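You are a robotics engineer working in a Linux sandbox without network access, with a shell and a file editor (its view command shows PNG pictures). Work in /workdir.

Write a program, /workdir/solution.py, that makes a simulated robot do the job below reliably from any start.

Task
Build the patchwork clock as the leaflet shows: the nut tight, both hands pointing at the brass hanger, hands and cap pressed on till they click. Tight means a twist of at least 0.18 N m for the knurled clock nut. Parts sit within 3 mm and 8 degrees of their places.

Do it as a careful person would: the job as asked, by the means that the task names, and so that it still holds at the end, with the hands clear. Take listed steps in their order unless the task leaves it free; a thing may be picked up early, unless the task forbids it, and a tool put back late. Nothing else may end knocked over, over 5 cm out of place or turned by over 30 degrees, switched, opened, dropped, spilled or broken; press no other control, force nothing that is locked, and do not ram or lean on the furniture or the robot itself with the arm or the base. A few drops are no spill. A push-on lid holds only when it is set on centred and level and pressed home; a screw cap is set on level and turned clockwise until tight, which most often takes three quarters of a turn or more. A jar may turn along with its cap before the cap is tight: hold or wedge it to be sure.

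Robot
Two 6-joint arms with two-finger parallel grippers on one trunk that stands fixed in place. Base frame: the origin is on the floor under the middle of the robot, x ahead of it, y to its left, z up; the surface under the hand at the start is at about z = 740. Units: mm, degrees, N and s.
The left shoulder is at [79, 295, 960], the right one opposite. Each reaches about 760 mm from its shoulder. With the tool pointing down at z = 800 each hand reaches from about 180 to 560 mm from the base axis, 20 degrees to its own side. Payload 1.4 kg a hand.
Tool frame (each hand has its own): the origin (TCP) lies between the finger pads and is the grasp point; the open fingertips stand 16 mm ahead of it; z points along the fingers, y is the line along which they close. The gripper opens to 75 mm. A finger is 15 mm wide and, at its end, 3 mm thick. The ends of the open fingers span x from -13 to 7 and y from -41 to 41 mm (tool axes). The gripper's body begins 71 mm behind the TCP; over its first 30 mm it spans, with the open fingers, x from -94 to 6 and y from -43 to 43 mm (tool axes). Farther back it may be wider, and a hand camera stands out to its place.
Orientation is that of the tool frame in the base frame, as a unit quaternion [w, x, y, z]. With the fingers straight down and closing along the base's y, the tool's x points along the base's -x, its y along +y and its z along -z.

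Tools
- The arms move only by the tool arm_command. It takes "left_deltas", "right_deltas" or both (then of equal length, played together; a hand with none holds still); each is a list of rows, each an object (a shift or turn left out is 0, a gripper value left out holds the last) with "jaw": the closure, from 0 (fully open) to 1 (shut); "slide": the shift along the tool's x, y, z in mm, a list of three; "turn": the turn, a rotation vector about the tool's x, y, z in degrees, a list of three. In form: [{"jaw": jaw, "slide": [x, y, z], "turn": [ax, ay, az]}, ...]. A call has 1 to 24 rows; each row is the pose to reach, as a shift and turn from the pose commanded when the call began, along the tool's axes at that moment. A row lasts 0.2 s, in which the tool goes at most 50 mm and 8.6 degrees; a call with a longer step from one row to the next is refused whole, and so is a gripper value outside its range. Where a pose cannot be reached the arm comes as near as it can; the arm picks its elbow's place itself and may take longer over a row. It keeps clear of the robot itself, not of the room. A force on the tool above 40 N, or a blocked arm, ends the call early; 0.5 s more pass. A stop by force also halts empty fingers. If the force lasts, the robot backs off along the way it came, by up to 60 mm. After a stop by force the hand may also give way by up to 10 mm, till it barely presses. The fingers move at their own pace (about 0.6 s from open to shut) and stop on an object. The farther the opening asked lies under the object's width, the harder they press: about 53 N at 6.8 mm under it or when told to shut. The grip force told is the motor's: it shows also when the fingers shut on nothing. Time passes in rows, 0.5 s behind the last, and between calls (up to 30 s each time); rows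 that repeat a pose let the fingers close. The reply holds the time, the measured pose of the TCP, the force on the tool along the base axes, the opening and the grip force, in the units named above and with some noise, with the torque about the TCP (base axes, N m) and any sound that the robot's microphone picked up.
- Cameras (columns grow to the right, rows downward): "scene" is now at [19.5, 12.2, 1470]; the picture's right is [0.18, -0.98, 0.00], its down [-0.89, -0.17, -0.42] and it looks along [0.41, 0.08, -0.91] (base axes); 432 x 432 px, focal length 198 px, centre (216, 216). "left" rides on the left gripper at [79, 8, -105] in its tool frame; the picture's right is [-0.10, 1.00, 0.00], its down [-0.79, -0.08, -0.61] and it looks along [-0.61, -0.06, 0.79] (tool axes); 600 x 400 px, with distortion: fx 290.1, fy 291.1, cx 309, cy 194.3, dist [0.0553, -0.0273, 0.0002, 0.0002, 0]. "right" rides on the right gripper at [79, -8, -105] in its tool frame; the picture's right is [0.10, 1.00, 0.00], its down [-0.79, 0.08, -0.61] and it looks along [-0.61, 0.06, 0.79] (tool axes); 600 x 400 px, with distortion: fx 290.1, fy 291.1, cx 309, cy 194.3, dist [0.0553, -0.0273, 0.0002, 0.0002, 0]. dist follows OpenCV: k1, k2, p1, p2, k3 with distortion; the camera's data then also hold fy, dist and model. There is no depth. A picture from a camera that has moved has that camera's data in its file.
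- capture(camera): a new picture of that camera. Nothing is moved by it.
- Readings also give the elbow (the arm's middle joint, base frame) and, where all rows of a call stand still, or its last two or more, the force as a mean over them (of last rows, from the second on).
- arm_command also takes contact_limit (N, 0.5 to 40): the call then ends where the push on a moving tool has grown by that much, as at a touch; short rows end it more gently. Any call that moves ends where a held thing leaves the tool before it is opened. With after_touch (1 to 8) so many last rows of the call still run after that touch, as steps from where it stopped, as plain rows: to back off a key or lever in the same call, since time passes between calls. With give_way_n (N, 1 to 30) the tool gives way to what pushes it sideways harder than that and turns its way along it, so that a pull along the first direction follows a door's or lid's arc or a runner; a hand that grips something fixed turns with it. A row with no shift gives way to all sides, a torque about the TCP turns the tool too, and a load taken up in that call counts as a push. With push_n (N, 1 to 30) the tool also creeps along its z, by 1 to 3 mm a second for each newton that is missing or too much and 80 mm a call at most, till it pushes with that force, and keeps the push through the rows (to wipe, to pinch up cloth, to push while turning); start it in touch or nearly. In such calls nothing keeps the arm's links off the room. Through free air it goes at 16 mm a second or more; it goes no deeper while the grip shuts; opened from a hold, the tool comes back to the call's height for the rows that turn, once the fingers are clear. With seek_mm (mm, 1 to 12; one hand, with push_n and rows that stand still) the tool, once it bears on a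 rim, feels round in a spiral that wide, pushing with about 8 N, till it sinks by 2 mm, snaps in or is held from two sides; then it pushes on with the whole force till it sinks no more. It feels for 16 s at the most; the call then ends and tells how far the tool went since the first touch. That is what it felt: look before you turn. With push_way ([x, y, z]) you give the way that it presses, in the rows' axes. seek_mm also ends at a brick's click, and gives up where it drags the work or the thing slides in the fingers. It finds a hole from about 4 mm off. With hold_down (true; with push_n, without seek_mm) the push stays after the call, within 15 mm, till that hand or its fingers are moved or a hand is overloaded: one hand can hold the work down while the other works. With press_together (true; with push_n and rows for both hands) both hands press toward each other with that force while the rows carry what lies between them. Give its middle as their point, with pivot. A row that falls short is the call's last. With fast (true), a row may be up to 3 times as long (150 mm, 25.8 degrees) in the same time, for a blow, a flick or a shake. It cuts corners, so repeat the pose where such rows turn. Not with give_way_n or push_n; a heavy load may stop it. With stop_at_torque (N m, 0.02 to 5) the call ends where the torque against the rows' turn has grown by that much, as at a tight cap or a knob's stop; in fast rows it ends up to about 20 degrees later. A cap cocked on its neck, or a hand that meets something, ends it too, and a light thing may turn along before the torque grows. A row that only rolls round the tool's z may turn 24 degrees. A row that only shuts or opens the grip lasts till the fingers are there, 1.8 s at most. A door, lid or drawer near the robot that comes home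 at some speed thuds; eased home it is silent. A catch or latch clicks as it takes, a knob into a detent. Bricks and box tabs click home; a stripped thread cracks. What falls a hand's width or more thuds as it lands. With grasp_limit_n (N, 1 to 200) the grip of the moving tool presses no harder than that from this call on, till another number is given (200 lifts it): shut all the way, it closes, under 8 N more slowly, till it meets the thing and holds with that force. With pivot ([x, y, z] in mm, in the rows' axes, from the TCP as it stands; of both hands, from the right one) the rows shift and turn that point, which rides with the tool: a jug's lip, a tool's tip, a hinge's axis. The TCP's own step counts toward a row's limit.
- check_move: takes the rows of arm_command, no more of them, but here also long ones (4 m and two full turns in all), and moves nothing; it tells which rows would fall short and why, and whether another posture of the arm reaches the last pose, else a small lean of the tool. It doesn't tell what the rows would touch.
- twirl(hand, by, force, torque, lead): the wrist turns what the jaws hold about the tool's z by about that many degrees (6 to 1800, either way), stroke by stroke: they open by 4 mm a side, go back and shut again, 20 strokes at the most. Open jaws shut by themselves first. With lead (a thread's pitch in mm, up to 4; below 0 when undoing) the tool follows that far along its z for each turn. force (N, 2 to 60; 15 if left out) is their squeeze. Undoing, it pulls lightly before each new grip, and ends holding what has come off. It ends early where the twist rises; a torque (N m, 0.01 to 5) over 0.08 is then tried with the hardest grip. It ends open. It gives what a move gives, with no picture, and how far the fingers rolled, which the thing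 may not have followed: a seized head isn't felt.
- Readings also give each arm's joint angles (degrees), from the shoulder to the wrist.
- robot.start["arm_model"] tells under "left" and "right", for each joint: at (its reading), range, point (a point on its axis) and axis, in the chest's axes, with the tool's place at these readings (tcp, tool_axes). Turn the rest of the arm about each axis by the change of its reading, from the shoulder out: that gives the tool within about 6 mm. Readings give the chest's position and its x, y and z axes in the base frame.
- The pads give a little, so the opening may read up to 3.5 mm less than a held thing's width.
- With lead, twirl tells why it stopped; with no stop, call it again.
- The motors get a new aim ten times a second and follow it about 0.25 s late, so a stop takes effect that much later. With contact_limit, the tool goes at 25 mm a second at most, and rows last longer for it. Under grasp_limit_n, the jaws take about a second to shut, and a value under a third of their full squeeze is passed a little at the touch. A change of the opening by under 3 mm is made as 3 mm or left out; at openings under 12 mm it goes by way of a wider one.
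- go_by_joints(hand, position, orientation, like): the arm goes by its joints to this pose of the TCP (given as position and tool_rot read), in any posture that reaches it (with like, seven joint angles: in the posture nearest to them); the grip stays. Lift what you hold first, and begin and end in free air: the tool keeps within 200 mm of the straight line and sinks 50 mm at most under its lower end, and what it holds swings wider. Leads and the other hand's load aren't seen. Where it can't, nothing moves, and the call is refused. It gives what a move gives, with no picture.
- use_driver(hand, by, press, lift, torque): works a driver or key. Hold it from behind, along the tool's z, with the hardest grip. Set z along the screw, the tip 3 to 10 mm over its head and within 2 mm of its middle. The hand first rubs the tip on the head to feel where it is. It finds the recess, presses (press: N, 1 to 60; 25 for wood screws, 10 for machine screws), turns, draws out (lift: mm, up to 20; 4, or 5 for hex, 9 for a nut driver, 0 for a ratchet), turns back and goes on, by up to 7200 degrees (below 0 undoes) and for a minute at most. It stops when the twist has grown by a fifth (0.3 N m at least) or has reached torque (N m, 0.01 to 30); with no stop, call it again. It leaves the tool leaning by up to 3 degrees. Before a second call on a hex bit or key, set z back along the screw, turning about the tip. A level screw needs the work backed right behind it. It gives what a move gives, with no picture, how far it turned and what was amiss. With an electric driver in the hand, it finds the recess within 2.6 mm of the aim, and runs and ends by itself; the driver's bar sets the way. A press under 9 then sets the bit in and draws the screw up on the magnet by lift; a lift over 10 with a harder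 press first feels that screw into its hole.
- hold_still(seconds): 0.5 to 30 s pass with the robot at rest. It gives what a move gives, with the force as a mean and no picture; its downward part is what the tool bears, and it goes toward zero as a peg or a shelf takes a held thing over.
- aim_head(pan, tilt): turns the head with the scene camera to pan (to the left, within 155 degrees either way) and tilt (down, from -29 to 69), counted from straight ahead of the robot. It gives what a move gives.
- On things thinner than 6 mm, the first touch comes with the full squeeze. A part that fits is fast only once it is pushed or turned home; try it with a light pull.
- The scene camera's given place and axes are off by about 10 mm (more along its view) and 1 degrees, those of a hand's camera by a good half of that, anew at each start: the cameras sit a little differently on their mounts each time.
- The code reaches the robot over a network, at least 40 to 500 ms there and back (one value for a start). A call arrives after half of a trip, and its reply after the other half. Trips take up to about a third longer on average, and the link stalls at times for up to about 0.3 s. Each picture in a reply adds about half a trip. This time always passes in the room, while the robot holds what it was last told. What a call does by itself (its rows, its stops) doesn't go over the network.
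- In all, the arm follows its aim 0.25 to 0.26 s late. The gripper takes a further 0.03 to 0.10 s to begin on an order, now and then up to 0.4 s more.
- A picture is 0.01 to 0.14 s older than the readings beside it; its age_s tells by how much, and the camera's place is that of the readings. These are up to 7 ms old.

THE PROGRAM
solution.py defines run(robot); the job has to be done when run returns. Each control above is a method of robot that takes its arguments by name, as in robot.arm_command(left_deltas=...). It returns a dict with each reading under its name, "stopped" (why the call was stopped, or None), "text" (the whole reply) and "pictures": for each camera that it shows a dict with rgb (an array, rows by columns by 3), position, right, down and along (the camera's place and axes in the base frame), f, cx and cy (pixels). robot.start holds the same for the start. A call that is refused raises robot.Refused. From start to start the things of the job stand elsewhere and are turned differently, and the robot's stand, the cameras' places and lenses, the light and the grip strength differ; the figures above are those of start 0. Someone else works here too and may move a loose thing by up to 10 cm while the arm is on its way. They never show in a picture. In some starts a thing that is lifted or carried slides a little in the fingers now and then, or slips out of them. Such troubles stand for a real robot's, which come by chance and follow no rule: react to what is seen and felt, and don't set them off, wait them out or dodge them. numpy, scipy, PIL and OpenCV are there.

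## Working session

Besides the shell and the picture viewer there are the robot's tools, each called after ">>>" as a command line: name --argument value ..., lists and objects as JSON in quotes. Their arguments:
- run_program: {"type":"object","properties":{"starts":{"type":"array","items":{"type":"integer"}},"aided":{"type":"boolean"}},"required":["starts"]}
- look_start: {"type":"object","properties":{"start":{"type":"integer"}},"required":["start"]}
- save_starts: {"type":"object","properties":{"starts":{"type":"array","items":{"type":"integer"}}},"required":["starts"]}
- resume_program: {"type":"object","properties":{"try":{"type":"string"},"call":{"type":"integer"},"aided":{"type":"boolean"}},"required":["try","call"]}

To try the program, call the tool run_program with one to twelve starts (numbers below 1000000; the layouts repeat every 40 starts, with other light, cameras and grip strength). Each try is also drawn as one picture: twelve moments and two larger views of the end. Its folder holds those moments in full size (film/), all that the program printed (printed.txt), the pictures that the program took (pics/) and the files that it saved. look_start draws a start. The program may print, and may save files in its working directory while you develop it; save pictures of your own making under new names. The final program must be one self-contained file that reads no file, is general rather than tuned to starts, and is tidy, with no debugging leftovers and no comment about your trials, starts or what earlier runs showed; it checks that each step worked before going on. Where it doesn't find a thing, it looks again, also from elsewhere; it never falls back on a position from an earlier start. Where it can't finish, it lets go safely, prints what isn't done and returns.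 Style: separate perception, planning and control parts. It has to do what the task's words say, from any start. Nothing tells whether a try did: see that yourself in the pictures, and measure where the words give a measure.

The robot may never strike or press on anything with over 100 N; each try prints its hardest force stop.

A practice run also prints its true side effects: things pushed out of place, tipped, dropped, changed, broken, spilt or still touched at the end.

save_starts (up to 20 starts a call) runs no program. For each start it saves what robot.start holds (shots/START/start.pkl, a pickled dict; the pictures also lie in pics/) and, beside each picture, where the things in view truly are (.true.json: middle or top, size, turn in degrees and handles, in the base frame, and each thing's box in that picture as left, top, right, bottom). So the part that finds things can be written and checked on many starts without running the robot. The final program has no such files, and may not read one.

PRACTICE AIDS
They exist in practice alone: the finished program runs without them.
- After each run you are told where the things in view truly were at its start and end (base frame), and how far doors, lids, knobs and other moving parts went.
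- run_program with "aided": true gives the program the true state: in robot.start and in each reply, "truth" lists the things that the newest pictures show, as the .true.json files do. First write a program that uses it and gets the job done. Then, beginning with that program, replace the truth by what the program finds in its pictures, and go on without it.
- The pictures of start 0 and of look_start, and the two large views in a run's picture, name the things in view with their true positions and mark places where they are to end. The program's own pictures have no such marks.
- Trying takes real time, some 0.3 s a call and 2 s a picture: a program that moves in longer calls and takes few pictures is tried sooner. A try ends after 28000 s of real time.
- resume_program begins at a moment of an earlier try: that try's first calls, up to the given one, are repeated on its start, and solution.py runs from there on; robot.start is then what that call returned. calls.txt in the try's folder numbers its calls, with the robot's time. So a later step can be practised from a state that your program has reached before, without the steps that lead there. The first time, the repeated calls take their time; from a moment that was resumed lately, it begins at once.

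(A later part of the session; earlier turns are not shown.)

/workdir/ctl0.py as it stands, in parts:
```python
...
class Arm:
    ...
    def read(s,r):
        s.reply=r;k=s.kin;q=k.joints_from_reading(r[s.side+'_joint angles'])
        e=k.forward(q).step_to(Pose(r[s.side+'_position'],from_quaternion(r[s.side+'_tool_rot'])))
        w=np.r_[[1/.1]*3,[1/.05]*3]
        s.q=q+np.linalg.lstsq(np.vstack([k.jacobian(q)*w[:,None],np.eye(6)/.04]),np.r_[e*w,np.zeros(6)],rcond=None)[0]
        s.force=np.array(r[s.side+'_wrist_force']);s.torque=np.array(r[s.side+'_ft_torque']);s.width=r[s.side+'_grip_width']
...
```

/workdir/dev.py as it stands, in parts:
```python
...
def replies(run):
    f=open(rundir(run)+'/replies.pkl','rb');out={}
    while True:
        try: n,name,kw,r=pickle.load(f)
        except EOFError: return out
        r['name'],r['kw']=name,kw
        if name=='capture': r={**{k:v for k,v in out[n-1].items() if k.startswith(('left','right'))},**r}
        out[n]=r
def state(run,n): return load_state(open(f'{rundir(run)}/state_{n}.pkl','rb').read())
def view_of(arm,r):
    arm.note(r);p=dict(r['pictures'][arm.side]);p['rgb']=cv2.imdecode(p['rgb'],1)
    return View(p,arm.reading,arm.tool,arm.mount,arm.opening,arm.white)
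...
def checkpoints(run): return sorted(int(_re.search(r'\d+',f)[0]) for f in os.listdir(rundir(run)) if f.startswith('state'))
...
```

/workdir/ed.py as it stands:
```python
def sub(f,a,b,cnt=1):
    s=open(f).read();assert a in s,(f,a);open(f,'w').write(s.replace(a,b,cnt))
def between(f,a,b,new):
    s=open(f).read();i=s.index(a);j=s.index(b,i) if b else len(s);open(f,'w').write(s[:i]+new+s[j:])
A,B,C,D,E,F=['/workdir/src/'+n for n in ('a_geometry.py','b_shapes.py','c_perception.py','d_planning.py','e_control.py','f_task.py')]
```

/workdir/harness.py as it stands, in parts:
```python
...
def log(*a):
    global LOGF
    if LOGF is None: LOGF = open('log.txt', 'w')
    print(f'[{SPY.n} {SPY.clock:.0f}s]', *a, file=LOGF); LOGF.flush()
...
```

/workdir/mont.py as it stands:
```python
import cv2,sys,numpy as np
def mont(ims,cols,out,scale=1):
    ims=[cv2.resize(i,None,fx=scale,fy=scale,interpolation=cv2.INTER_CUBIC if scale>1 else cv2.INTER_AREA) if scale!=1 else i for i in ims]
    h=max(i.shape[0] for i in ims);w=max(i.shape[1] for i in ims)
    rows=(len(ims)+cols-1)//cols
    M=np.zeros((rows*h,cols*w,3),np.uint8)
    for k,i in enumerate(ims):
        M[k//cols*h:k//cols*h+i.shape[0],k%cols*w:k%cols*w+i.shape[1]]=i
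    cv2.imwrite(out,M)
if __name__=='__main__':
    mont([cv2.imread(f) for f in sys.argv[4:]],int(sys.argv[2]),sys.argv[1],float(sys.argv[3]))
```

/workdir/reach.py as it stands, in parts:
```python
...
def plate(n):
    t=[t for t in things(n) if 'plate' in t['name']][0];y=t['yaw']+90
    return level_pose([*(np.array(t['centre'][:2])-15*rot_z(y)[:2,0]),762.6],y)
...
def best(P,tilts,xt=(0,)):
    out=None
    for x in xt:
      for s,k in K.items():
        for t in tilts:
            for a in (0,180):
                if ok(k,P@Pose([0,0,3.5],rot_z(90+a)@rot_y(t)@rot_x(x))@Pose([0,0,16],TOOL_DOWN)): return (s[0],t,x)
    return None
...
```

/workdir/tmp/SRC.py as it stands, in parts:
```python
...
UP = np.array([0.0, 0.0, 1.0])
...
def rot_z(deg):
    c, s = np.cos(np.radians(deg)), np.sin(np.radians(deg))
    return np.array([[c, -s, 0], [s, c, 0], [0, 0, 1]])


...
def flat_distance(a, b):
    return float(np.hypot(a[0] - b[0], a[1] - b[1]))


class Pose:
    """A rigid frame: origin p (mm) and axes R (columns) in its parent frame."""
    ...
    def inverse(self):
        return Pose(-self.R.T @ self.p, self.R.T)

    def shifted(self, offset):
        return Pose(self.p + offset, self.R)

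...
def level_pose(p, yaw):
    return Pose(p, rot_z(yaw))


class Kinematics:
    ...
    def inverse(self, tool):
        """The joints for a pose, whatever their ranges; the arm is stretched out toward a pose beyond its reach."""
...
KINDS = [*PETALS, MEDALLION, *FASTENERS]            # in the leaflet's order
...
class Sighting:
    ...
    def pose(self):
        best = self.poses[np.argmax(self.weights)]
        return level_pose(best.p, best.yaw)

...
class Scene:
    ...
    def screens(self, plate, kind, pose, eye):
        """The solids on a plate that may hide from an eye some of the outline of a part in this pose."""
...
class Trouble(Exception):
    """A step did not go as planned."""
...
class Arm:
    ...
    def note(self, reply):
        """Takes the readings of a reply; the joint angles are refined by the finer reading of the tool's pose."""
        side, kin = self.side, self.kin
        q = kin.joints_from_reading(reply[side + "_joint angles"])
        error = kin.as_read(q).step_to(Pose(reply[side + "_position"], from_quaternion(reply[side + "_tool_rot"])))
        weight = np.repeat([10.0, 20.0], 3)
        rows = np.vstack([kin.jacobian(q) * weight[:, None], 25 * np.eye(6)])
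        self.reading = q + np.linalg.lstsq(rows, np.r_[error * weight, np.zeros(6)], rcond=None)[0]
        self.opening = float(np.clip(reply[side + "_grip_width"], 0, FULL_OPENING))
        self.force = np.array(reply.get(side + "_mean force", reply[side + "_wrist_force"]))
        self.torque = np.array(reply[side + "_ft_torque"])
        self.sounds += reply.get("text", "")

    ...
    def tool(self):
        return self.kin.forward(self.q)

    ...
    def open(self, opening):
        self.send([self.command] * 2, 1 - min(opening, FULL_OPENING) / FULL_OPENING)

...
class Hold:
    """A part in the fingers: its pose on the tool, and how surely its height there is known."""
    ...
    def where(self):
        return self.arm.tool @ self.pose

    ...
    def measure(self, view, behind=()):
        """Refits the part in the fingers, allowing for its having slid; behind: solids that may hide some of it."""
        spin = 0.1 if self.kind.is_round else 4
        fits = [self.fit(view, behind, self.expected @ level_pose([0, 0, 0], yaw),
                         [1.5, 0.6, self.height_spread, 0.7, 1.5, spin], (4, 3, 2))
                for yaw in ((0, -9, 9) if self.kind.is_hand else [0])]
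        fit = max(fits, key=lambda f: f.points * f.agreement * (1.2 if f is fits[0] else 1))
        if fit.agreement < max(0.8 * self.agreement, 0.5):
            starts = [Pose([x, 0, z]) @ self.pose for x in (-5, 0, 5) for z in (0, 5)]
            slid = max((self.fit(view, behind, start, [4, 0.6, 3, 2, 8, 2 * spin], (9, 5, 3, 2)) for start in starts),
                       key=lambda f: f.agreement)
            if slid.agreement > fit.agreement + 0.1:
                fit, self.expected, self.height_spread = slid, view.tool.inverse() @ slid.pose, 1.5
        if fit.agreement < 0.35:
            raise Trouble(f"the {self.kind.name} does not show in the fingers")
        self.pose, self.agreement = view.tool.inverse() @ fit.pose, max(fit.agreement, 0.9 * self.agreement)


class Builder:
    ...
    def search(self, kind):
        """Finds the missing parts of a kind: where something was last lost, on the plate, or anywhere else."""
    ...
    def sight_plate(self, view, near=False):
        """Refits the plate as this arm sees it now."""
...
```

View /workdir/tmp/a.png

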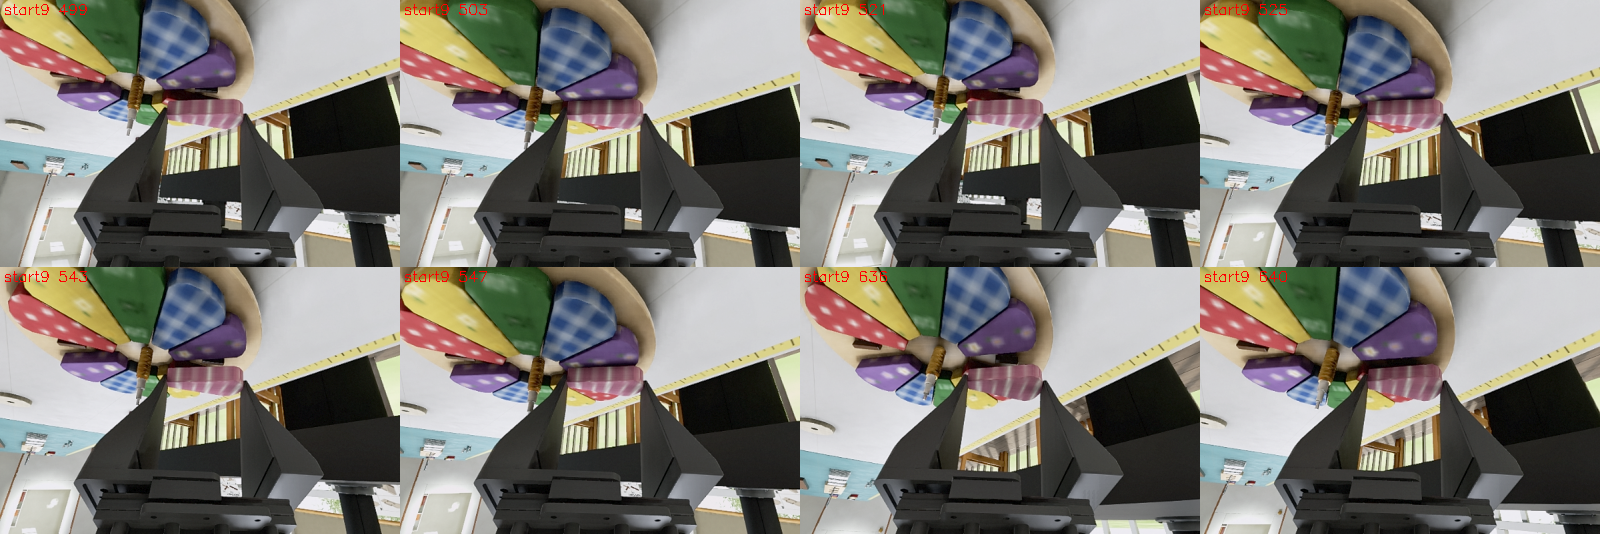

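```bash
cd /workdir && ls runs | sed 's/_start.*//' | sort | uniq -c | tail -12; cat > tslid.py <<'EOF'
import re,glob,sys,numpy as np
def vec(s): return np.array([float(x) for x in re.findall(r'-?\d+\.?\d*(?:e-?\d+)?',s)])
for d in sorted(glob.glob('runs/03[4-9]_*')+glob.glob('runs/04*')):
    try: L=open(d+'/log.txt').read().splitlines()
    except FileNotFoundError: continue
    prev=None;fits=[];err_prev=None
    for i,l in enumerate(L):
        m=re.match(r'\[(\d+) \d+s\]\s+(.*)',l)
        if not m: continue
        n,t=m.groups()
        if t.startswith('PICK'): prev=None;err_prev=None
        if t.startswith('fit ') and not t.startswith('fit plate'):
            if fits and fits[-1][0]!=n: fits=[]
            mm=re.match(r'fit (.*) ag (\S+) n (\d+) vis (\S+)',t);fits.append((n,mm[1],float(mm[2]),int(mm[3]),float(mm[4])))
        if t.startswith('hold'):
            v=vec(t.split('ag')[0]);fs=[f for f in fits if f[0]==n]
            err=None
            for k in (1,):
                mm=re.search(r'on seat (\[.*?\]).*TRUE (\[.*?\])',L[i+k]) if i+k<len(L) else None
                if mm: err=vec(mm[1])-vec(mm[2])
            if prev is not None and len(fs)>=7 and np.linalg.norm(v[:3]-prev[:3])>2.0:
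                first=max(fs[:-6],key=lambda f:f[2]);best=max(fs[-6:],key=lambda f:f[2])
                print(d[5:],n,first[1],'ag %.2f(%d)->%.2f(%d) vis %.2f'%(first[2],first[3],best[2],best[3],best[4]),'jump',(v[:3]-prev[:3]).round(1),'%.1f'%np.linalg.norm(v[:3]-prev[:3]),(v[3:]-prev[3:]).round(0),'err before',None if err_prev is None else err_prev.round(1),'after',None if err is None else err.round(1))
            prev=v;err_prev=err if err is not None else err_prev
EOF
python tslid.py | cut -c1-210
```

```text
      1 030
      1 031
      2 032
      4 033
     12 034
      1 035
     12 036
     12 037
     12 038
      1 039
     12 040
     12 041
034_start0 438 hour hand ag 0.00(0)->1.00(44) vis 0.31 jump [-3.  -0.6 -1.4] 3.4 [-2. 10. 11.] err before None after [ 3.4  0.7 -5.7]
034_start2 558 medallion ag 0.26(24)->0.52(49) vis 0.90 jump [-2.8  0.4  1.3] 3.1 [-0.  2.  0.] err before [-2.6  3.  -2.4] after [-4.6  5.1 -3.1]
034_start2 562 medallion ag 0.48(32)->0.55(36) vis 0.59 jump [ 2.4 -0.5 -0.7] 2.5 [1. 2. 0.] err before [-4.6  5.1 -3.1] after [-2.8  2.8 -2.8]
036_start0 1060 hour hand ag 0.36(13)->0.84(41) vis 0.30 jump [7.4 1.3 1.6] 7.7 [  7. -15.  -5.] err before [ 0.4 -0.1 -1. ] after [-7.4 -2.4 -0.4]
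036_start0 1064 hour hand ag 0.00(0)->0.98(43) vis 0.31 jump [-6.6 -1.1 -2.1] 7.0 [-3. 11.  5.] err before [-7.4 -2.4 -0.4] after [ 0.9  1.2 -5.3]
036_start0 1072 hour hand ag 0.46(19)->0.67(34) vis 0.31 jump [ 5.6  2.3 -9.6] 11.4 [-6. 14.  0.] err before [ 0.   0.1 -1.8] after [-7.2 -3.5  5.3]
036_start0 1074 hour hand ag 0.50(24)->0.73(35) vis 0.29 jump [-1.3 -0.3  2.6] 2.9 [ 0. -0.  1.] err before [-7.2 -3.5  5.3] after [-5.3 -2.8  3.2]
036_start0 1078 hour hand ag 0.40(20)->0.51(25) vis 0.30 jump [-4.8 -2.6 11.4] 12.7 [ 0. -1.  3.] err before [-4.6 -3.3  4.6] after [ 3.4  0.8 -4.3]
036_start0 1082 hour hand ag 0.48(22)->0.61(27) vis 0.31 jump [-2.8 -1.   3.7] 4.7 [  5. -12.  -1.] err before [-0.7 -0.4 -1.1] after [ 3.1  0.8 -4.3]
036_start0 1094 hour hand ag 0.40(17)->0.60(26) vis 0.29 jump [-1.5 -0.5  2.4] 2.9 [-3.  7.  1.] err before [-2.   0.8 -1. ] after [ 0.2  1.2 -3. ]
036_start0 1108 hour hand ag 0.41(19)->0.62(31) vis 0.34 jump [1.8 2.2 1. ] 3.0 [  5. -13.  -9.] err before [-2.7  0.8 -2.2] after [-3.8 -1.8 -2.8]
036_start1 973 hour hand ag 0.49(19)->0.62(26) vis 0.26 jump [ 4.3  2.9 -7.5] 9.1 [-5. 11.  0.] err before [ 0.   0.5 -1. ] after [-4.9 -3.4  4.6]
036_start1 975 hour hand ag 0.43(21)->0.50(23) vis 0.26 jump [-2.5 -1.   6.4] 7.0 [ 0.  0. -2.] err before [-4.9 -3.4  4.6] after [-1.1 -1.7 -1.1]
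036_start1 979 hour hand ag 0.47(21)->0.72(33) vis 0.26 jump [ 1.4  1.5 -3.6] 4.1 [-1.  1. -2.] err before [ 0.3 -0.4 -0.9] after [-2.1 -2.8  2.8]
036_start10 1151 hour hand ag 0.33(14)->0.82(41) vis 0.27 jump [  7.3  -3.3 -12.6] 14.9 [ 1.  1. -1.] err before [-1.8  0.9 -0.4] after [-11.2   4.7   9.7]
036_start10 1155 hour hand ag 0.39(22)->1.00(45) vis 0.30 jump [-4.3  2.3 10.2] 11.3 [ -9. -19.   5.] err before [-11.2   4.7   9.7] after [-3.3  2.   8.4]
036_start10 1284 hour hand ag 0.40(25)->0.64(44) vis 0.40 jump [12.  -1.2 -9.5] 15.3 [ 2. -0.  0.] err before [-0.9 -0.2 -0.4] after [-12.8   1.1   8.9]
036_start10 1288 hour hand ag 0.43(27)->0.91(63) vis 0.47 jump [-13.7   1.6  12.3] 18.5 [-2.  2. -1.] err before [-12.8   1.1   8.9] after [ 1.6  0.1 -3. ]
036_start12 190 yellow petal ag 0.67(74)->1.00(111) vis 0.90 jump [ 0.1 -0.2  3.3] 3.3 [-5.  0. -1.] err before None after [-0.1  0.  -0.3]
036_start12 1144 hour hand ag 0.49(37)->0.71(53) vis 0.50 jump [-4.5  0.7  5. ] 6.7 [-0.  1. -0.] err before [-2.1 -0.6  1. ] after [ 2.4 -1.2 -3.9]
036_start12 1148 hour hand ag 0.41(29)->0.68(52) vis 0.45 jump [ 9.6 -1.7 -8.1] 12.7 [1. 1. 1.] err before [ 2.4 -1.2 -3.9] after [-6.6  1.4  4.2]
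036_start12 1152 hour hand ag 0.48(34)->0.93(69) vis 0.49 jump [-8.6  1.3  6.5] 10.9 [-1. -2. -1.] err before [-6.6  1.4  4.2] after [ 1.   0.4 -2.2]
036_start12 1161 hour hand ag 0.53(40)->0.58(44) vis 0.49 jump [ 2.2  0.2 -1.8] 2.9 [ 0.  0. -1.] err before [ 1.2  0.3 -3.1] after [-0.2 -0.  -1.4]
036_start4 241 yellow petal ag 0.64(71)->0.77(86) vis 0.90 jump [-2.8  9.4  6.8] 11.9 [ 3. -3.  2.] err before [ 0.3 -0.   0.9] after [ 2.  -9.5 -6. ]
036_start4 1667 hour hand ag 0.64(28)->0.78(36) vis 0.25 jump [ 0.7 -0.7 -2.5] 2.7 [ 2.  5. -1.] err before [0.1 0.5 0.1] after [-1.1  1.9  2.1]
036_start5 1093 nut ag 0.74(39)->0.73(38) vis 0.50 jump [-3.3  0.1  0.9] 3.5 [ 1.  3. -0.] err before [-2.5  3.1  0.6] after [-0.5  0.5 -0.8]
036_start5 1305 hour hand ag 0.36(14)->0.82(36) vis 0.30 jump [ 4.  -1.2  3.2] 5.3 [-2. -9.  7.] err before [-0.4  0.4 -0. ] after [-4.6  2.5 -2.2]
036_start5 1309 hour hand ag 0.11(6)->1.00(48) vis 0.32 jump [-4.7  1.3 -2.7] 5.5 [ 1.  9. -7.] err before [-4.6  2.5 -2.2] after [ 0.9  0.2 -4.5]
036_start5 1331 hour hand ag 0.33(13)->0.94(47) vis 0.27 jump [ 10.9  -5.  -13.6] 18.1 [ 6.  9. -2.] err before [-0.7  1.1 -0.4] after [-13.3   4.4  12.6]
036_start5 1335 hour hand ag 0.37(21)->1.00(44) vis 0.28 jump [-1.8  1.   6.7] 7.0 [ -7. -16.   5.] err before [-13.3   4.4  12.6] after [-7.   4.  11.5]
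036_start5 1348 hour hand ag 0.38(15)->0.51(29) vis 0.30 jump [  4.8  -2.9 -10.2] 11.6 [ 4. 16. -6.] err before [-8.4  4.   1.7] after [-18.6   5.6   6.5]
036_start5 1350 hour hand ag 0.48(27)->0.55(32) vis 0.29 jump [-2.7  2.3  4.4] 5.6 [ 1.  1. -3.] err before [-18.6   5.6   6.5] after [-14.7   2.4   3.1]
036_start5 1357 hour hand ag 0.39(18)->0.50(23) vis 0.25 jump [-1.5  0.9  2.5] 3.1 [ 1.  4. -0.] err before [-13.5   3.    2.6] after [-11.2   2.7  -0.8]
036_start5 1422 hour hand ag 0.55(41)->0.74(56) vis 0.50 jump [-3.6  0.7  4.8] 6.1 [-1.  2. -1.] err before [ 0.8 -0.4 -1.2] after [ 4.1 -0.8 -5.7]
036_start5 1430 hour hand ag 0.38(27)->0.57(39) vis 0.48 jump [-1.7 -0.3 -5. ] 5.3 [-0. -8.  1.] err before [ 4.  -0.8 -4.9] after [ 5.5 -0.2 -1.1]
036_start5 1667 hour hand ag 0.29(11)->0.81(46) vis 0.31 jump [10.5 -3.2 -3.8] 11.6 [-1. -8.  5.] err before [ 0.8  0.4 -0.8] after [-8.8  4.4  4.7]
036_start5 1671 hour hand ag 0.15(9)->1.00(46) vis 0.30 jump [-9.1  2.4  2.5] 9.8 [-0.  3. -3.] err before [-8.8  4.4  4.7] after [-0.6  0.6 -2.2]
036_start6 861 hour hand ag 0.32(11)->0.76(35) vis 0.31 jump [ 4.9 -1.6  1.6] 5.4 [-2. -6.  6.] err before [ 0.1  0.4 -0.8] after [-5.   2.  -1.9]
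036_start6 865 hour hand ag 0.18(9)->1.00(43) vis 0.29 jump [-4.7  1.6 -1.7] 5.3 [ 1.  3. -5.] err before [-5.   2.  -1.9] after [ 1.2 -0.1 -2.4]
036_start6 885 hour hand ag 0.65(26)->0.82(32) vis 0.23 jump [ 1.4 -1.1 -3.5] 3.9 [ 2.  4. -1.] err before [-2.2  0.5 -1. ] after [-3.7  1.1  1.9]
036_start6 903 hour hand ag 0.32(12)->0.73(35) vis 0.28 jump [ 7.3 -2.  -2.4] 7.9 [ -7. -17.   5.] err before [-0.3  1.4 -1. ] after [-8.1  4.2  1.4]
036_start6 907 hour hand ag 0.21(11)->1.00(41) vis 0.28 jump [-5.6  1.8  1.1] 6.0 [-1. -2. -2.] err before [-8.1  4.2  1.4] after [-2.4  1.7  0.7]
036_start6 1004 hour hand ag 0.57(23)->0.70(31) vis 0.27 jump [ 2.8 -1.3 -4.6] 5.5 [ 4. 11. -3.] err before [-1.3  0.3 -0. ] after [-3.4  1.3  3.9]
036_start6 1008 hour hand ag 0.61(25)->0.70(30) vis 0.25 jump [-0.8  0.8  3.7] 3.8 [0. 0. 1.] err before [-2.9  0.8  3.2] after [-1.4  0.1 -0. ]
036_start6 1126 hour hand ag 0.44(31)->0.59(47) vis 0.47 jump [ 3.2 -0.2  0.8] 3.3 [ 1.  6. -0.] err before [-1.9  0.1  0.8] after [-5.1  0.4 -0.2]
036_start6 1130 hour hand ag 0.36(31)->0.97(71) vis 0.50 jump [-6.3  0.7  2.8] 6.9 [ 0. -5. -0.] err before [-5.1  0.4 -0.2] after [ 0.8 -0.3 -1. ]
036_start8 736 pink petal ag 0.25(26)->0.78(85) vis 0.92 jump [0.2 3.4 5.8] 6.7 [-3. -2.  3.] err before None after None
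036_start9 415 blue petal ag 0.71(69)->0.98(95) vis 0.84 jump [-0.2 -0.5  4.3] 4.4 [ 2. -1. -2.] err before None after [-0.4  1.2 -0.1]
036_start9 1208 minute hand ag 0.00(0)->1.00(7) vis 0.04 jump [-4.6  2.1  2.2] 5.5 [-1. -1. -1.] err before [12.8 -0.2 16. ] after [17.6 -1.6  7.3]
036_start9 1212 minute hand ag 0.00(0)->0.83(10) vis 0.06 jump [ 3.8 -1.7 -1.5] 4.4 [ 4. 10. -1.] err before [17.6 -1.6  7.3] after [ 8.6  2.9 34.6]
036_start9 1221 minute hand ag 0.00(0)->1.00(8) vis 0.04 jump [-1.7  0.8  3.2] 3.7 [ 0.  1. -1.] err before [13.7  1.2 21.1] after [15.1 -1.6 11.6]
037_start11 343 green petal ag 0.70(72)->0.93(98) vis 0.79 jump [ 1.4  2.5 -3.1] 4.2 [-2. -3. -3.] err before [-0.5  0.1  0.6] after [-0.6 -2.1  3.4]
037_start2 97 red petal ag 0.64(72)->0.94(107) vis 0.88 jump [ 0.  -0.1  3.8] 3.8 [-4. -0.  0.] err before None after [ 0.7 -1.2 -0.2]
037_start4 304 green petal ag 0.76(74)->0.89(88) vis 0.80 jump [ 1.1  3.2 -3.3] 4.7 [-2. -3. -3.] err before [-0.2 -0.3  0.6] after [-0.9 -3.5  3.8]
037_start8 159 red petal ag 0.32(32)->0.93(97) vis 0.90 jump [-0.2 -0.2  3.7] 3.7 [ 1.  0. -0.] err before None after [ 0.6 -1.   0.2]
037_start9 314 green petal ag 0.78(77)->0.94(94) vis 0.83 jump [ 0.7  1.1 -2. ] 2.4 [-5. -3. -4.] err before [0.2 0.2 0.2] after [-0.6 -0.8  1.2]
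038_start0 292 yellow petal ag 0.58(60)->0.78(79) vis 0.86 jump [-1.2 -8.2  2.3] 8.6 [ 0. -0.  1.] err before [0.  1.1 0.3] after [ 1.8  8.6 -2.2]
038_start6 235 yellow petal ag 0.67(69)->0.70(72) vis 0.82 jump [-0.5 -2.6  0.9] 2.8 [-2.  0.  2.] err before [-0.6 -2.7  1. ] after [0.3 0.5 0.6]
041_start10 304 green petal ag 0.77(86)->0.96(107) vis 0.80 jump [ 1.3  2.9 -3.5] 4.7 [-1. -3. -3.] err before [ 0.3 -0.2  0.2] after [-0.4 -2.6  3.3]
041_start12 186 red petal ag 0.75(81)->0.96(104) vis 0.84 jump [-0.2 -0.1  3.8] 3.8 [ 3. -0. -1.] err before None after [-0.7  0.4 -0.1]
041_start13 514 purple petal ag 0.17(17)->0.80(84) vis 0.85 jump [0.  0.2 3.3] 3.3 [ 4. -0. -1.] err before None after [-0.9  0.1  0.7]
041_start15 1004 medallion ag 0.52(81)->0.93(143) vis 0.69 jump [-1.6  0.   5.2] 5.5 [ 0. -2.  0.] err before [-0.8  1.1 -0.5] after [-0.   0.8 -0.8]
041_start17 666 pink petal ag 0.69(45)->0.71(46) vis 0.52 jump [0.5 2.2 0.9] 2.4 [ 1. -0. -2.] err before [-1.1  0.4  0.6] after [-0.2 -2.4 -1.5]
041_start19 185 yellow petal ag 0.73(54)->0.83(54) vis 0.53 jump [ 0.2 -1.7 -1.3] 2.1 [-1. -0. -0.] err before [-0.2 -1.5  0. ] after [-0.4  0.8  1.1]
041_start5 490 purple petal ag 0.50(50)->0.64(66) vis 0.79 jump [ 1.2  2.6 -2.9] 4.1 [-3. -3. -4.] err before [-0.3  0.5  0.3] after [-0.6 -2.2  3. ]
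041_start9 503 pink petal ag 0.56(33)->0.75(45) vis 0.56 jump [ 1.2 10.3  5.7] 11.8 [ 5. -1. -1.] err before [-0.4  0.5 -0.3] after [ -1.4 -10.7  -4.3]
```

```bash
cd /workdir && cat > thold2.py <<'EOF'
"""replays the pictures of each fit with several versions of Hold.measure"""
from dev import *
import re,copy
def true_rel(T,b):
    P=[t for t in T if 'plate' in t['name']]
    if not P: return None
    y=P[0]['yaw']+90;P=level_pose([*(np.array(P[0]['centre'][:2])-15*rot_z(y)[:2,0]),763.7],y)
    c=[t for t in T if b.hold.kind.name.split()[0] in t['name']]
    if not c: return None
    t=min(c,key=lambda t:np.linalg.norm(np.array(t['centre'])-b.hold.where.p))
    r=P.inverse()@level_pose(np.array(t['centre'])-UP*t['size'][2]/2,t['yaw']+90)
    if b.hold.kind.is_hand: r=r@Pose([-(b.hold.kind.radius-9)/2,0,0])
    return r
old=Hold.measure
def new(self, view, behind=()):
    spin = 0.1 if self.kind.is_round else 4
    fits = [self.fit(view, behind, self.expected @ level_pose([0, 0, 0], yaw),
                     [1.5, 0.6, self.height_spread, 0.7, 1.5, spin], (4, 3, 2))
            for yaw in ((0, -9, 9) if self.kind.is_hand else [0])]
    fit = max(fits, key=lambda f: f.points * f.agreement * (1.2 if f is fits[0] else 1))
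    if fit.agreement < max(0.8 * self.agreement, 0.5):
        def merit(f):
            return f.agreement - 0.025 * flat_distance(f.pose.p, view.tool(self.pose.p))
        starts = [self.pose.shifted(shift) for shift in ([-5, 0, 0], [5, 0, 0], *np.outer([-8, -4, 0, 4], view.tool.R[2]))]
        slid = max((self.fit(view, behind, start, [LAT, 0.6, 3, 2, 8, 2 * spin], (9, 5, 3, 2)) for start in starts), key=merit)
        if merit(slid) > fit.agreement + 0.1:
            fit, self.expected, self.height_spread = slid, view.tool.inverse() @ slid.pose, 1.5
    if fit.agreement < 0.35:
        raise Trouble(f"the {self.kind.name} does not show in the fingers")
    self.pose, self.agreement = view.tool.inverse() @ fit.pose, max(fit.agreement, 0.9 * self.agreement)
EV=[('036_start12',190),('036_start4',241),('036_start9',415),('037_start11',343),('037_start2',97),('037_start4',304),('037_start8',159),('037_start9',314),('038_start0',292),('041_start10',304),('041_start12',186),('041_start13',514),('041_start15',1004),('041_start5',490),('041_start9',503),('041_start17',666)]
for run,n in EV:
    R=replies(run);c=max(k for k in checkpoints(run) if k<=n)
    for name,f,LAT in (('old',old,0),('new1.5',new,1.5),('new.7',new,.7)):
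        Hold.measure=f;b=state(run,c)
        for k in KINDS: pass
        if b.hold is None: print(run,n,'no hold');break
        arm=b.hold.arm;out=[];near=False
        for k in range(c+1,n+8):
            if not R[k].get('pictures'): continue
            if R[k][arm.side+'_grip_width']>b.hold.width+3: break
            v=view_of(arm,R[k])
            try: b.sight_plate(v,near);b.hold.measure(v,b.scene.screens(b.scene.plate,b.hold.kind,b.hold.where,v.camera.p))
            except Trouble as e: out.append(f'{k}:T');continue
            near=True;t=true_rel(R[k].get('truth',[]),b)
            if t is not None and k>=n-3: out.append(f'{k}:{((b.scene.plate.inverse()@b.hold.where).p-t.p).round(1)} {b.hold.agreement:.2f}')
        print(run,n,name,b.hold.kind.name[:6],*out)
    print()
EOF
python thold2.py 2>&1 | cut -c1-200
```

```text
036_start12 190 old yellow 190:[ 0.1 -0.  -0.6] 1.00 193:[-0.4  0.5  0.1] 0.96 195:[ 0.3  1.1 -0.3] 0.98 197:[-0.7  0.5 -0.4] 0.98
036_start12 190 new1.5 yellow 190:[ 0.1  0.  -0.6] 1.00 193:[-0.4  0.5  0.1] 0.96 195:[ 0.3  1.1 -0.3] 0.98 197:[-0.7  0.5 -0.4] 0.97
036_start12 190 new.7 yellow 190:[ 0.2  0.1 -0.6] 1.00 193:[-0.4  0.5  0.1] 0.94 195:[ 0.3  1.1 -0.3] 0.98 197:[-0.7  0.5 -0.4] 0.98

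036_start4 241 old yellow 238:[-0.3  0.2  0.6] 0.96 241:[ 3.   9.3 -6.3] 0.87
036_start4 241 new1.5 yellow 238:[-0.3  0.2  0.6] 0.96 241:[ 0.2  0.6 -0.4] 0.87
036_start4 241 new.7 yellow 238:[-0.3  0.2  0.6] 0.96 241:[ 0.2  0.6 -0.4] 0.87

036_start9 415 old blue p 415:[ 1.2  0.4 -0.3] 0.98 418:[ 0.7  0.7 -0.3] 0.98 420:[ 1.   0.6 -0.3] 0.99 422:[ 1.7  0.4 -0.9] 1.00
036_start9 415 new1.5 blue p 415:[ 0.9  0.4 -0.1] 0.98 418:[ 0.5  0.7 -0.2] 0.98 420:[ 0.9  0.6 -0.2] 0.99 422:[ 1.6  0.4 -0.8] 1.00
036_start9 415 new.7 blue p 415:[ 0.9  0.4 -0.1] 0.98 418:[ 0.5  0.7 -0.1] 0.98 420:[ 0.8  0.6 -0.1] 0.99 422:[ 1.6  0.4 -0.8] 1.00

037_start11 343 old green  340:[-0.1  0.4  0.3] 0.93 343:[-1.5 -0.3  2.6] 0.91 346:[-1.6  0.1  2.2] 0.94 349:[-1.7  0.1  2.3] 0.92
037_start11 343 new1.5 green  340:[-0.1  0.4  0.3] 0.93 343:[-1.5 -0.3  2.6] 0.91 346:[-1.6  0.1  2.2] 0.94 349:[-1.7  0.1  2.3] 0.92
037_start11 343 new.7 green  340:[-0.1  0.4  0.3] 0.93 343:[-1.5 -0.3  2.6] 0.91 346:[-1.6  0.1  2.2] 0.94 349:[-1.7  0.1  2.3] 0.92

037_start2 97 old red pe 97:[ 0.7 -1.2 -0.5] 0.94 101:[ 0.2 -0.6 -0.4] 0.92 104:[ 0.  -1.5 -0.6] 0.96
037_start2 97 new1.5 red pe 97:[ 0.7 -1.2 -0.6] 0.93 101:[ 0.2 -0.6 -0.4] 0.92 104:[ 0.  -1.5 -0.7] 0.96
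037_start2 97 new.7 red pe 97:[ 0.7 -1.3 -0.6] 0.94 101:[ 0.2 -0.6 -0.4] 0.91 104:[ 0.  -1.5 -0.7] 0.96

037_start4 304 old green  301:[-0.4 -0.1  0.3] 0.97 304:[-1.8 -0.3  2.2] 0.87 307:[-1.9 -1.3  2.3] 0.87 310:[-3.1 -1.4  2.5] 0.88
037_start4 304 new1.5 green  301:[-0.4 -0.1  0.3] 0.97 304:[-1.8 -0.3  2.2] 0.87 307:[-1.9 -1.3  2.3] 0.87 310:[-3.1 -1.4  2.5] 0.88
037_start4 304 new.7 green  301:[-0.4 -0.1  0.3] 0.97 304:[-1.8 -0.3  2.2] 0.87 307:[-1.9 -1.3  2.3] 0.87 310:[-3.1 -1.4  2.5] 0.88

037_start8 159 old red pe 159:[ 0.6 -1.  -0.1] 0.93 163:[ 0.4 -1.2 -0.1] 0.93 166:[ 0.5 -1.1 -0.3] 0.94
037_start8 159 new1.5 red pe 159:[ 0.6 -1.  -0.1] 0.93 163:[ 0.4 -1.2 -0.1] 0.93 166:[ 0.5 -1.1 -0.3] 0.94
037_start8 159 new.7 red pe 159:[ 0.6 -1.1 -0.1] 0.93 163:[ 0.4 -1.2 -0.1] 0.93 166:[ 0.5 -1.1 -0.3] 0.94

037_start9 314 old green  311:[ 0.1 -0.1 -0. ] 1.00 314:[-2.1 -0.3  1.8] 0.90
037_start9 314 new1.5 green  311:[ 0.1 -0.1 -0. ] 1.00 314:[-2.1 -0.3  1.8] 0.90
037_start9 314 new.7 green  311:[ 0.1 -0.1 -0. ] 1.00 314:[-2.1 -0.3  1.8] 0.90

038_start0 292 old yellow 289:[ 0.6  0.9 -0. ] 0.97 292:[ 5.9  6.5 -2.5] 0.87
038_start0 292 new1.5 yellow 289:[ 0.6  0.9 -0. ] 0.97 292:[1.  0.4 1. ] 0.87
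038_start0 292 new.7 yellow 289:[ 0.6  0.9 -0. ] 0.97 292:[1.1 0.1 1.1] 0.87

041_start10 304 old green  301:[-0.1 -0.4 -0.1] 1.00 304:[-2.  -0.7  2.6] 0.90 307:[-2.7 -0.5  2.6] 0.92 310:[-2.8 -0.6  2.7] 0.91
041_start10 304 new1.5 green  301:[-0.1 -0.4 -0.1] 1.00 304:[-2.  -0.7  2.6] 0.90 307:[-2.7 -0.5  2.6] 0.92 310:[-2.8 -0.6  2.7] 0.91
041_start10 304 new.7 green  301:[-0.1 -0.4 -0.1] 1.00 304:[-2.  -0.7  2.6] 0.90 307:[-2.7 -0.5  2.6] 0.92 310:[-2.8 -0.6  2.7] 0.91

041_start12 186 old red pe 186:[ 0.6 -0.3 -0.4] 0.96 190:[ 0.4 -0.5 -0.6] 0.97
041_start12 186 new1.5 red pe 186:[ 0.6 -0.4 -0.5] 0.96 190:[ 0.4 -0.5 -0.6] 0.97
041_start12 186 new.7 red pe 186:[ 0.6 -0.3 -0.5] 0.95 190:[ 0.4 -0.5 -0.6] 0.97

041_start13 514 old purple 514:[0.6 0.6 0.4] 0.80 518:[ 0.1 -0.9  0.7] 0.72 521:[-0.   0.3  1.7] 0.65
041_start13 514 new1.5 purple 514:[0.7 0.5 0.3] 0.80 518:[ 0.2 -0.9  0.7] 0.72 521:[ 0.2 -0.   1.5] 0.65
041_start13 514 new.7 purple 514:[0.7 0.5 0.3] 0.80 518:[ 0.1 -0.9  0.7] 0.72 521:[ 0.2 -0.   1.5] 0.65

041_start15 1004 old medall 1004:[ 0.   0.8 -1.2] 0.92 1006:[-0.   0.8 -1.2] 0.88 1008:[-0.1  0.5 -0.9] 0.88
041_start15 1004 new1.5 medall 1004:[ 0.   0.9 -1.1] 0.93 1006:[-0.   0.9 -1.2] 0.87 1008:[-0.1  0.6 -0.8] 0.88
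041_start15 1004 new.7 medall 1004:[-0.   0.9 -1.1] 0.93 1006:[-0.1  0.9 -1.1] 0.86 1008:[-0.1  0.6 -0.8] 0.88

041_start5 490 old purple 487:[0.4 0.2 0.1] 0.81 490:[-1.1  1.2  2.2] 0.73 493:[-2.   2.1  2.3] 0.66
041_start5 490 new1.5 purple 487:[0.4 0.2 0.1] 0.81 490:[-1.1  1.2  2.2] 0.73 493:[-2.   2.1  2.3] 0.66
041_start5 490 new.7 purple 487:[0.4 0.2 0.1] 0.81 490:[-1.1  1.2  2.2] 0.73 493:[-2.   2.1  2.3] 0.66

041_start9 503 old pink p 503:[-4.1 10.  -4.6] 0.75 506:[-3.7 10.  -4.9] 0.75 509:[-3.7 10.  -5. ] 0.71
041_start9 503 new1.5 pink p 503:[-0.   0.5  0.2] 0.67 506:[ 0.8  0.2 -0.1] 0.61 509:[ 0.7  0.1 -0.2] 0.55
041_start9 503 new.7 pink p 503:[-0.   0.5  0.2] 0.67 506:[ 0.8  0.2 -0.1] 0.61 509:[ 0.7  0.1 -0.2] 0.55

041_start17 666 old pink p 666:[-1.   2.2 -1.8] 0.78 669:[ 0.5  1.2 -1.1] 0.70 672:[ 0.1  2.3 -1.2] 0.69
041_start17 666 new1.5 pink p 666:[-1.   2.2 -1.8] 0.78 669:[ 0.5  1.2 -1.1] 0.70 672:[ 0.1  2.3 -1.2] 0.69
041_start17 666 new.7 pink p 666:[-1.   2.2 -1.8] 0.78 669:[ 0.5  1.2 -1.1] 0.70 672:[ 0.1  2.3 -1.2] 0.69
```

```bash
cd /workdir && python - <<'EOF'
from ed import *
sub(F,'''            starts = [Pose([x, 0, z]) @ self.pose for x in (-5, 0, 5) for z in (0, 5)]
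            slid = max((self.fit(view, behind, start, [4, 0.6, 3, 2, 8, 2 * spin], (9, 5, 3, 2)) for start in starts),
                       key=lambda f: f.agreement)
            if slid.agreement > fit.agreement + 0.1:
''','''            shifts = [[-5, 0, 0], [5, 0, 0], *np.outer([-8, -4, 0, 4], view.tool.R[2])]
            slid = max((self.fit(view, behind, self.pose.shifted(shift), [1.5, 0.6, 3, 2, 8, 2 * spin], (9, 5, 3, 2))
                        for shift in shifts), key=merit)
            if merit(slid) > fit.agreement + 0.1:
''')
sub(F,'''        spin = 0.1 if self.kind.is_round else 4
        fits = [self.fit(view, behind, self.expected''','''        def merit(slid):                # a part slides up or down far more readily than sideways
            return slid.agreement - 0.025 * flat_distance(slid.pose.p, view.tool(self.pose.p))

        spin = 0.1 if self.kind.is_round else 4
        fits = [self.fit(view, behind, self.expected''')
EOF
W=150 ./lg 041_start15 "PLAN|TROUBLE|on seat|FEEL|FELT|TEXT|corrected|sink|hold" 212 350 | cut -c1-130
```

```text
[212 504s] PLAN (yellow petal, left, lean, 20, exact, True, cramp 0, from, [501.66, 426.61, 740. ], to, [430.09, 142.59, 763.5 ], 
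[225 530s] hold [-0.06 -0.1 -1.95] rv[-0.94 0.27 -0.31] ag 0.91 w 58.3
[230 544s] hold [ 0.16 0.62 -2.49] rv[-0.89 0.06 -0.47] ag 0.91 w 58.3
[230 544s] on seat [ 0.89 -3.91 27.17] rv[-0.06 0.46 0.14] TRUE [ 1.3 -3.1 27. ] -1 tilt 1
[232 549s] sink left 4.68 [ 2.2 -4.61 6.08] rv[-0.06 -0.03 0.6 ]
[232 549s] FEEL yellow petal mouth z 5.4 depth 5.4
[234 552s] hold [ 0.19 0.63 -2.69] rv[-1.1 0.23 0.03] ag 0.94 w 58.3
[234 552s] on seat [ 2.05 -2.91 6.96] rv[ 0.12 -0.04 -0.06] TRUE [ 2. -1.9 6. ] -0 tilt 1
[234 552s] corrected 0.00
[237 558s] hold [ 0.21 0.54 -2.66] rv[-0.96 -0.02 -0.31] ag 0.97 w 58.3
[237 558s] on seat [-0.47 -0.36 4.39] rv[ 0.01 0.74 -0.05] TRUE [-0.4 -0.4 4. ] -1 tilt 1
[240 563s] hold [ 0.25 0.58 -2.71] rv[-0.99 -0.03 -0.3 ] ag 0.96 w 58.3
[240 563s] on seat [-0.65 -0.31 4.36] rv[-0.02 0.77 -0.08] TRUE [-0.6 0.5 4. ] -1 tilt 1
[243 569s] hold [ 0.21 0.58 -2.68] rv[-0.93 0.04 -0.37] ag 0.94 w 58.3
[243 569s] on seat [-0.81 -0.43 4.26] rv[-0.13 0.68 -0.03] TRUE [-0.6 0.5 3. ] -1 tilt 1
[246 574s] hold [ 0.16 0.59 -2.7 ] rv[-1.02 -0.12 -0.5 ] ag 0.93 w 58.3
[246 574s] on seat [-0.75 -0.22 4.2 ] rv[-0.05 0.85 0.08] TRUE [-0.6 0.5 3. ] -1 tilt 1
[249 580s] hold [ 0.17 0.54 -2.67] rv[-0.89 0.06 -0.26] ag 0.96 w 58.3
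[249 580s] on seat [-0.77 -0.17 3.88] rv[-0.34 0.65 -0.2 ] TRUE [-0.6 0.5 3. ] -1 tilt 1
[249 580s] FELT False [ 0.76 -0.23 -1.56] TRUE [-0.6 0.5 3. ] -1 tilt 1
[252 584s] hold [ 0.25 0.63 -2.72] rv[-1.36 0.29 -0.24] ag 0.96 w 58.3
[252 584s] on seat [-2.21 -0.14 15.66] rv[ 0.2 0.17 -0.26] TRUE [-2.6 0.1 15. ] -1 tilt 1
[254 588s] sink left 3.40 [ 2.95 -1.93 4.79] rv[-0.02 -0.21 0.36]
[254 588s] FEEL yellow petal mouth z 5.4 depth 5.4
[256 591s] hold [ 0.2 0.69 -2.76] rv[-1.14 0.16 -0.2 ] ag 0.94 w 58.3
[256 591s] on seat [ 2.31 -1.74 7.06] rv[-0.33 0.09 0.31] TRUE [ 1.8 -1. 6. ] -0 tilt 2
[256 591s] corrected 0.00
[259 597s] hold [ 0.19 0.7 -2.8 ] rv[-1.39 -0.03 -0.52] ag 0.94 w 58.3
[259 597s] on seat [-6.23 -0.51 7.4 ] rv[0.16 2.15 0.66] TRUE [-6.7 0.2 6. ] -0 tilt 2
[262 602s] hold [ 0.24 0.73 -2.8 ] rv[-1.09 0.19 -0.08] ag 0.93 w 58.3
[262 602s] on seat [ 2.3 -1.19 7. ] rv[-0.57 0.08 0.17] TRUE [ 2.8 -0.7 6. ] -0 tilt 2
[265 608s] hold [ 0.21 0.57 -2.71] rv[-1.35 0.23 -0.27] ag 0.97 w 58.3
[265 608s] on seat [-5.41 -0.19 7.25] rv[-0.05 1.7 0.3 ] TRUE [-5.7 0.4 6. ] -0 tilt 2
[268 613s] hold [ 0.28 0.72 -2.78] rv[-1.04 0.11 -0.15] ag 0.96 w 58.3
[268 613s] on seat [ 1.58 -1.2 6.97] rv[-0.61 0.29 0.16] TRUE [1.6 0. 6. ] -0 tilt 2
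[271 618s] hold [ 0.22 0.61 -2.73] rv[-1.28 0.05 -0.43] ag 0.96 w 58.3
[271 618s] on seat [-4.42 0.08 7.13] rv[-0.2 1.7 0.35] TRUE [-4.5 -0.4 6. ] -0 tilt 2
[271 618s] FELT False [ 3.78 -2.3 1.62] TRUE [-4.5 -0.4 6. ] -0 tilt 2
[274 622s] hold [ 0.33 0.76 -2.74] rv[-1.12 0.17 -0.29] ag 0.94 w 58.3
[274 622s] on seat [-4.43 -0.22 19.56] rv[-0.35 1.37 0.21] TRUE [-4.5 -0.4 19. ] -0 tilt 2
[276 627s] sink left 3.18 [ 1.41 -1.02 4.57] rv[-0.31 -0.28 -0.06]
[276 627s] FEEL yellow petal mouth z 5.4 depth 5.4
[278 630s] hold [ 0.2 0.59 -2.73] rv[-1.11 -0.22 -0.57] ag 0.95 w 58.3
[278 630s] on seat [-0.41 -0.43 4.76] rv[-0.45 0.58 0.11] TRUE [-0.4 -0.4 4. ] -1 tilt 2
[278 630s] corrected 0.68
[281 636s] hold [ 0.37 1.35 -3.28] rv[-0.37 -0.11 -0.42] ag 0.95 w 58.3
[281 636s] on seat [-0.83 -0.99 5.28] rv[-1.31 0.54 -0.11] TRUE [-0.4 -0.4 4. ] -1 tilt 2
[284 641s] hold [ 0.36 1.34 -3.28] rv[-0.4 -0.13 -0.44] ag 0.96 w 58.3
[284 641s] on seat [-0.94 -0.96 5.21] rv[-1.38 0.6 -0.15] TRUE [-0.4 -0.4 4. ] -1 tilt 2
[287 647s] hold [ 0.36 1.32 -3.26] rv[-0.37 -0.11 -0.43] ag 0.96 w 58.3
[287 647s] on seat [-0.93 -0.87 5.19] rv[-1.55 0.62 -0.22] TRUE [-0.4 -0.4 4. ] -1 tilt 2
[290 652s] hold [ 0.37 1.37 -3.28] rv[-0.45 -0.17 -0.49] ag 0.96 w 58.3
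[290 652s] on seat [-0.86 -0.78 5.14] rv[-1.45 0.68 -0.19] TRUE [-0.6 0.5 4. ] -1 tilt 2
[293 658s] hold [ 0.37 1.35 -3.26] rv[-0.45 -0.24 -0.58] ag 0.96 w 58.3
[293 658s] on seat [-0.84 -0.72 5.11] rv[-1.47 0.74 -0.16] TRUE [-0.6 0.5 4. ] -1 tilt 2
[293 658s] FELT False [ 1.09 0.21 -0.34] TRUE [-0.6 0.5 4. ] -1 tilt 2
[296 662s] hold [ 0.47 1.49 -3.36] rv[-0.61 0.02 -0.44] ag 0.93 w 58.3
[296 662s] on seat [-0.7 -0.97 16.29] rv[-1.19 0.39 -0.32] TRUE [-0.6 0.5 15. ] -1 tilt 2
[298 666s] sink left 9.70 [-1.33 0.46 11.12] rv[0.3 0.5 0.1]
[298 666s] FEEL yellow petal mouth z 5.4 depth 5.4
[300 669s] hold [ 0.52 1.5 -3.38] rv[-0.71 -0.08 -0.53] ag 0.94 w 58.3
[300 669s] on seat [-1.82 1.5 13.47] rv[0.39 0.8 0.07] TRUE [-1.1 2.5 12. ] -1 tilt 0
[300 669s] FELT False [ 0.82 -2.21 8.02] TRUE [-1.1 2.5 12. ] -1 tilt 0
[302 673s] TROUBLE in fit_petal the yellow petal does not go onto its rib
[308 691s] sink left 5.56 [238.37 48.36 -21.75] rv[ -0.11 0.2 -61.23]
[328 736s] PLAN (yellow petal, left, lean, 20, exact, True, cramp 0, from, [500.86, 424.66, 740. ], to, [532.42, 119.59, 763.5 ], 
[337 755s] hold [-0.04 -0.7 -0.49] rv[ 2.16 0.22 -0.45] ag 0.91 w 58.3
[342 766s] hold [ 0.01 -1.12 -0.86] rv[1.45 0.05 0.21] ag 0.96 w 58.3
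[342 766s] on seat [-1.5 2.17 17.93] rv[ 1.01 1.27 -0.22] TRUE [-1.5 3.2 18. ] -0 tilt 3
[344 770s] sink left 3.20 [0.88 0.48 4.63] rv[0.27 0.48 0.39]
[344 770s] FEEL yellow petal mouth z 5.4 depth 5.4
[345 773s] FELT True [-0.22 1.05 -6.51] TRUE [-0.9 0.2 0. ] 1 tilt 0
[350 780s] PLAN (yellow petal, right, lean, 47, exact, False, cramp 0, from, [700.98, -26.49, 740. ], to, [449.92, -59.86, 740. ],
```

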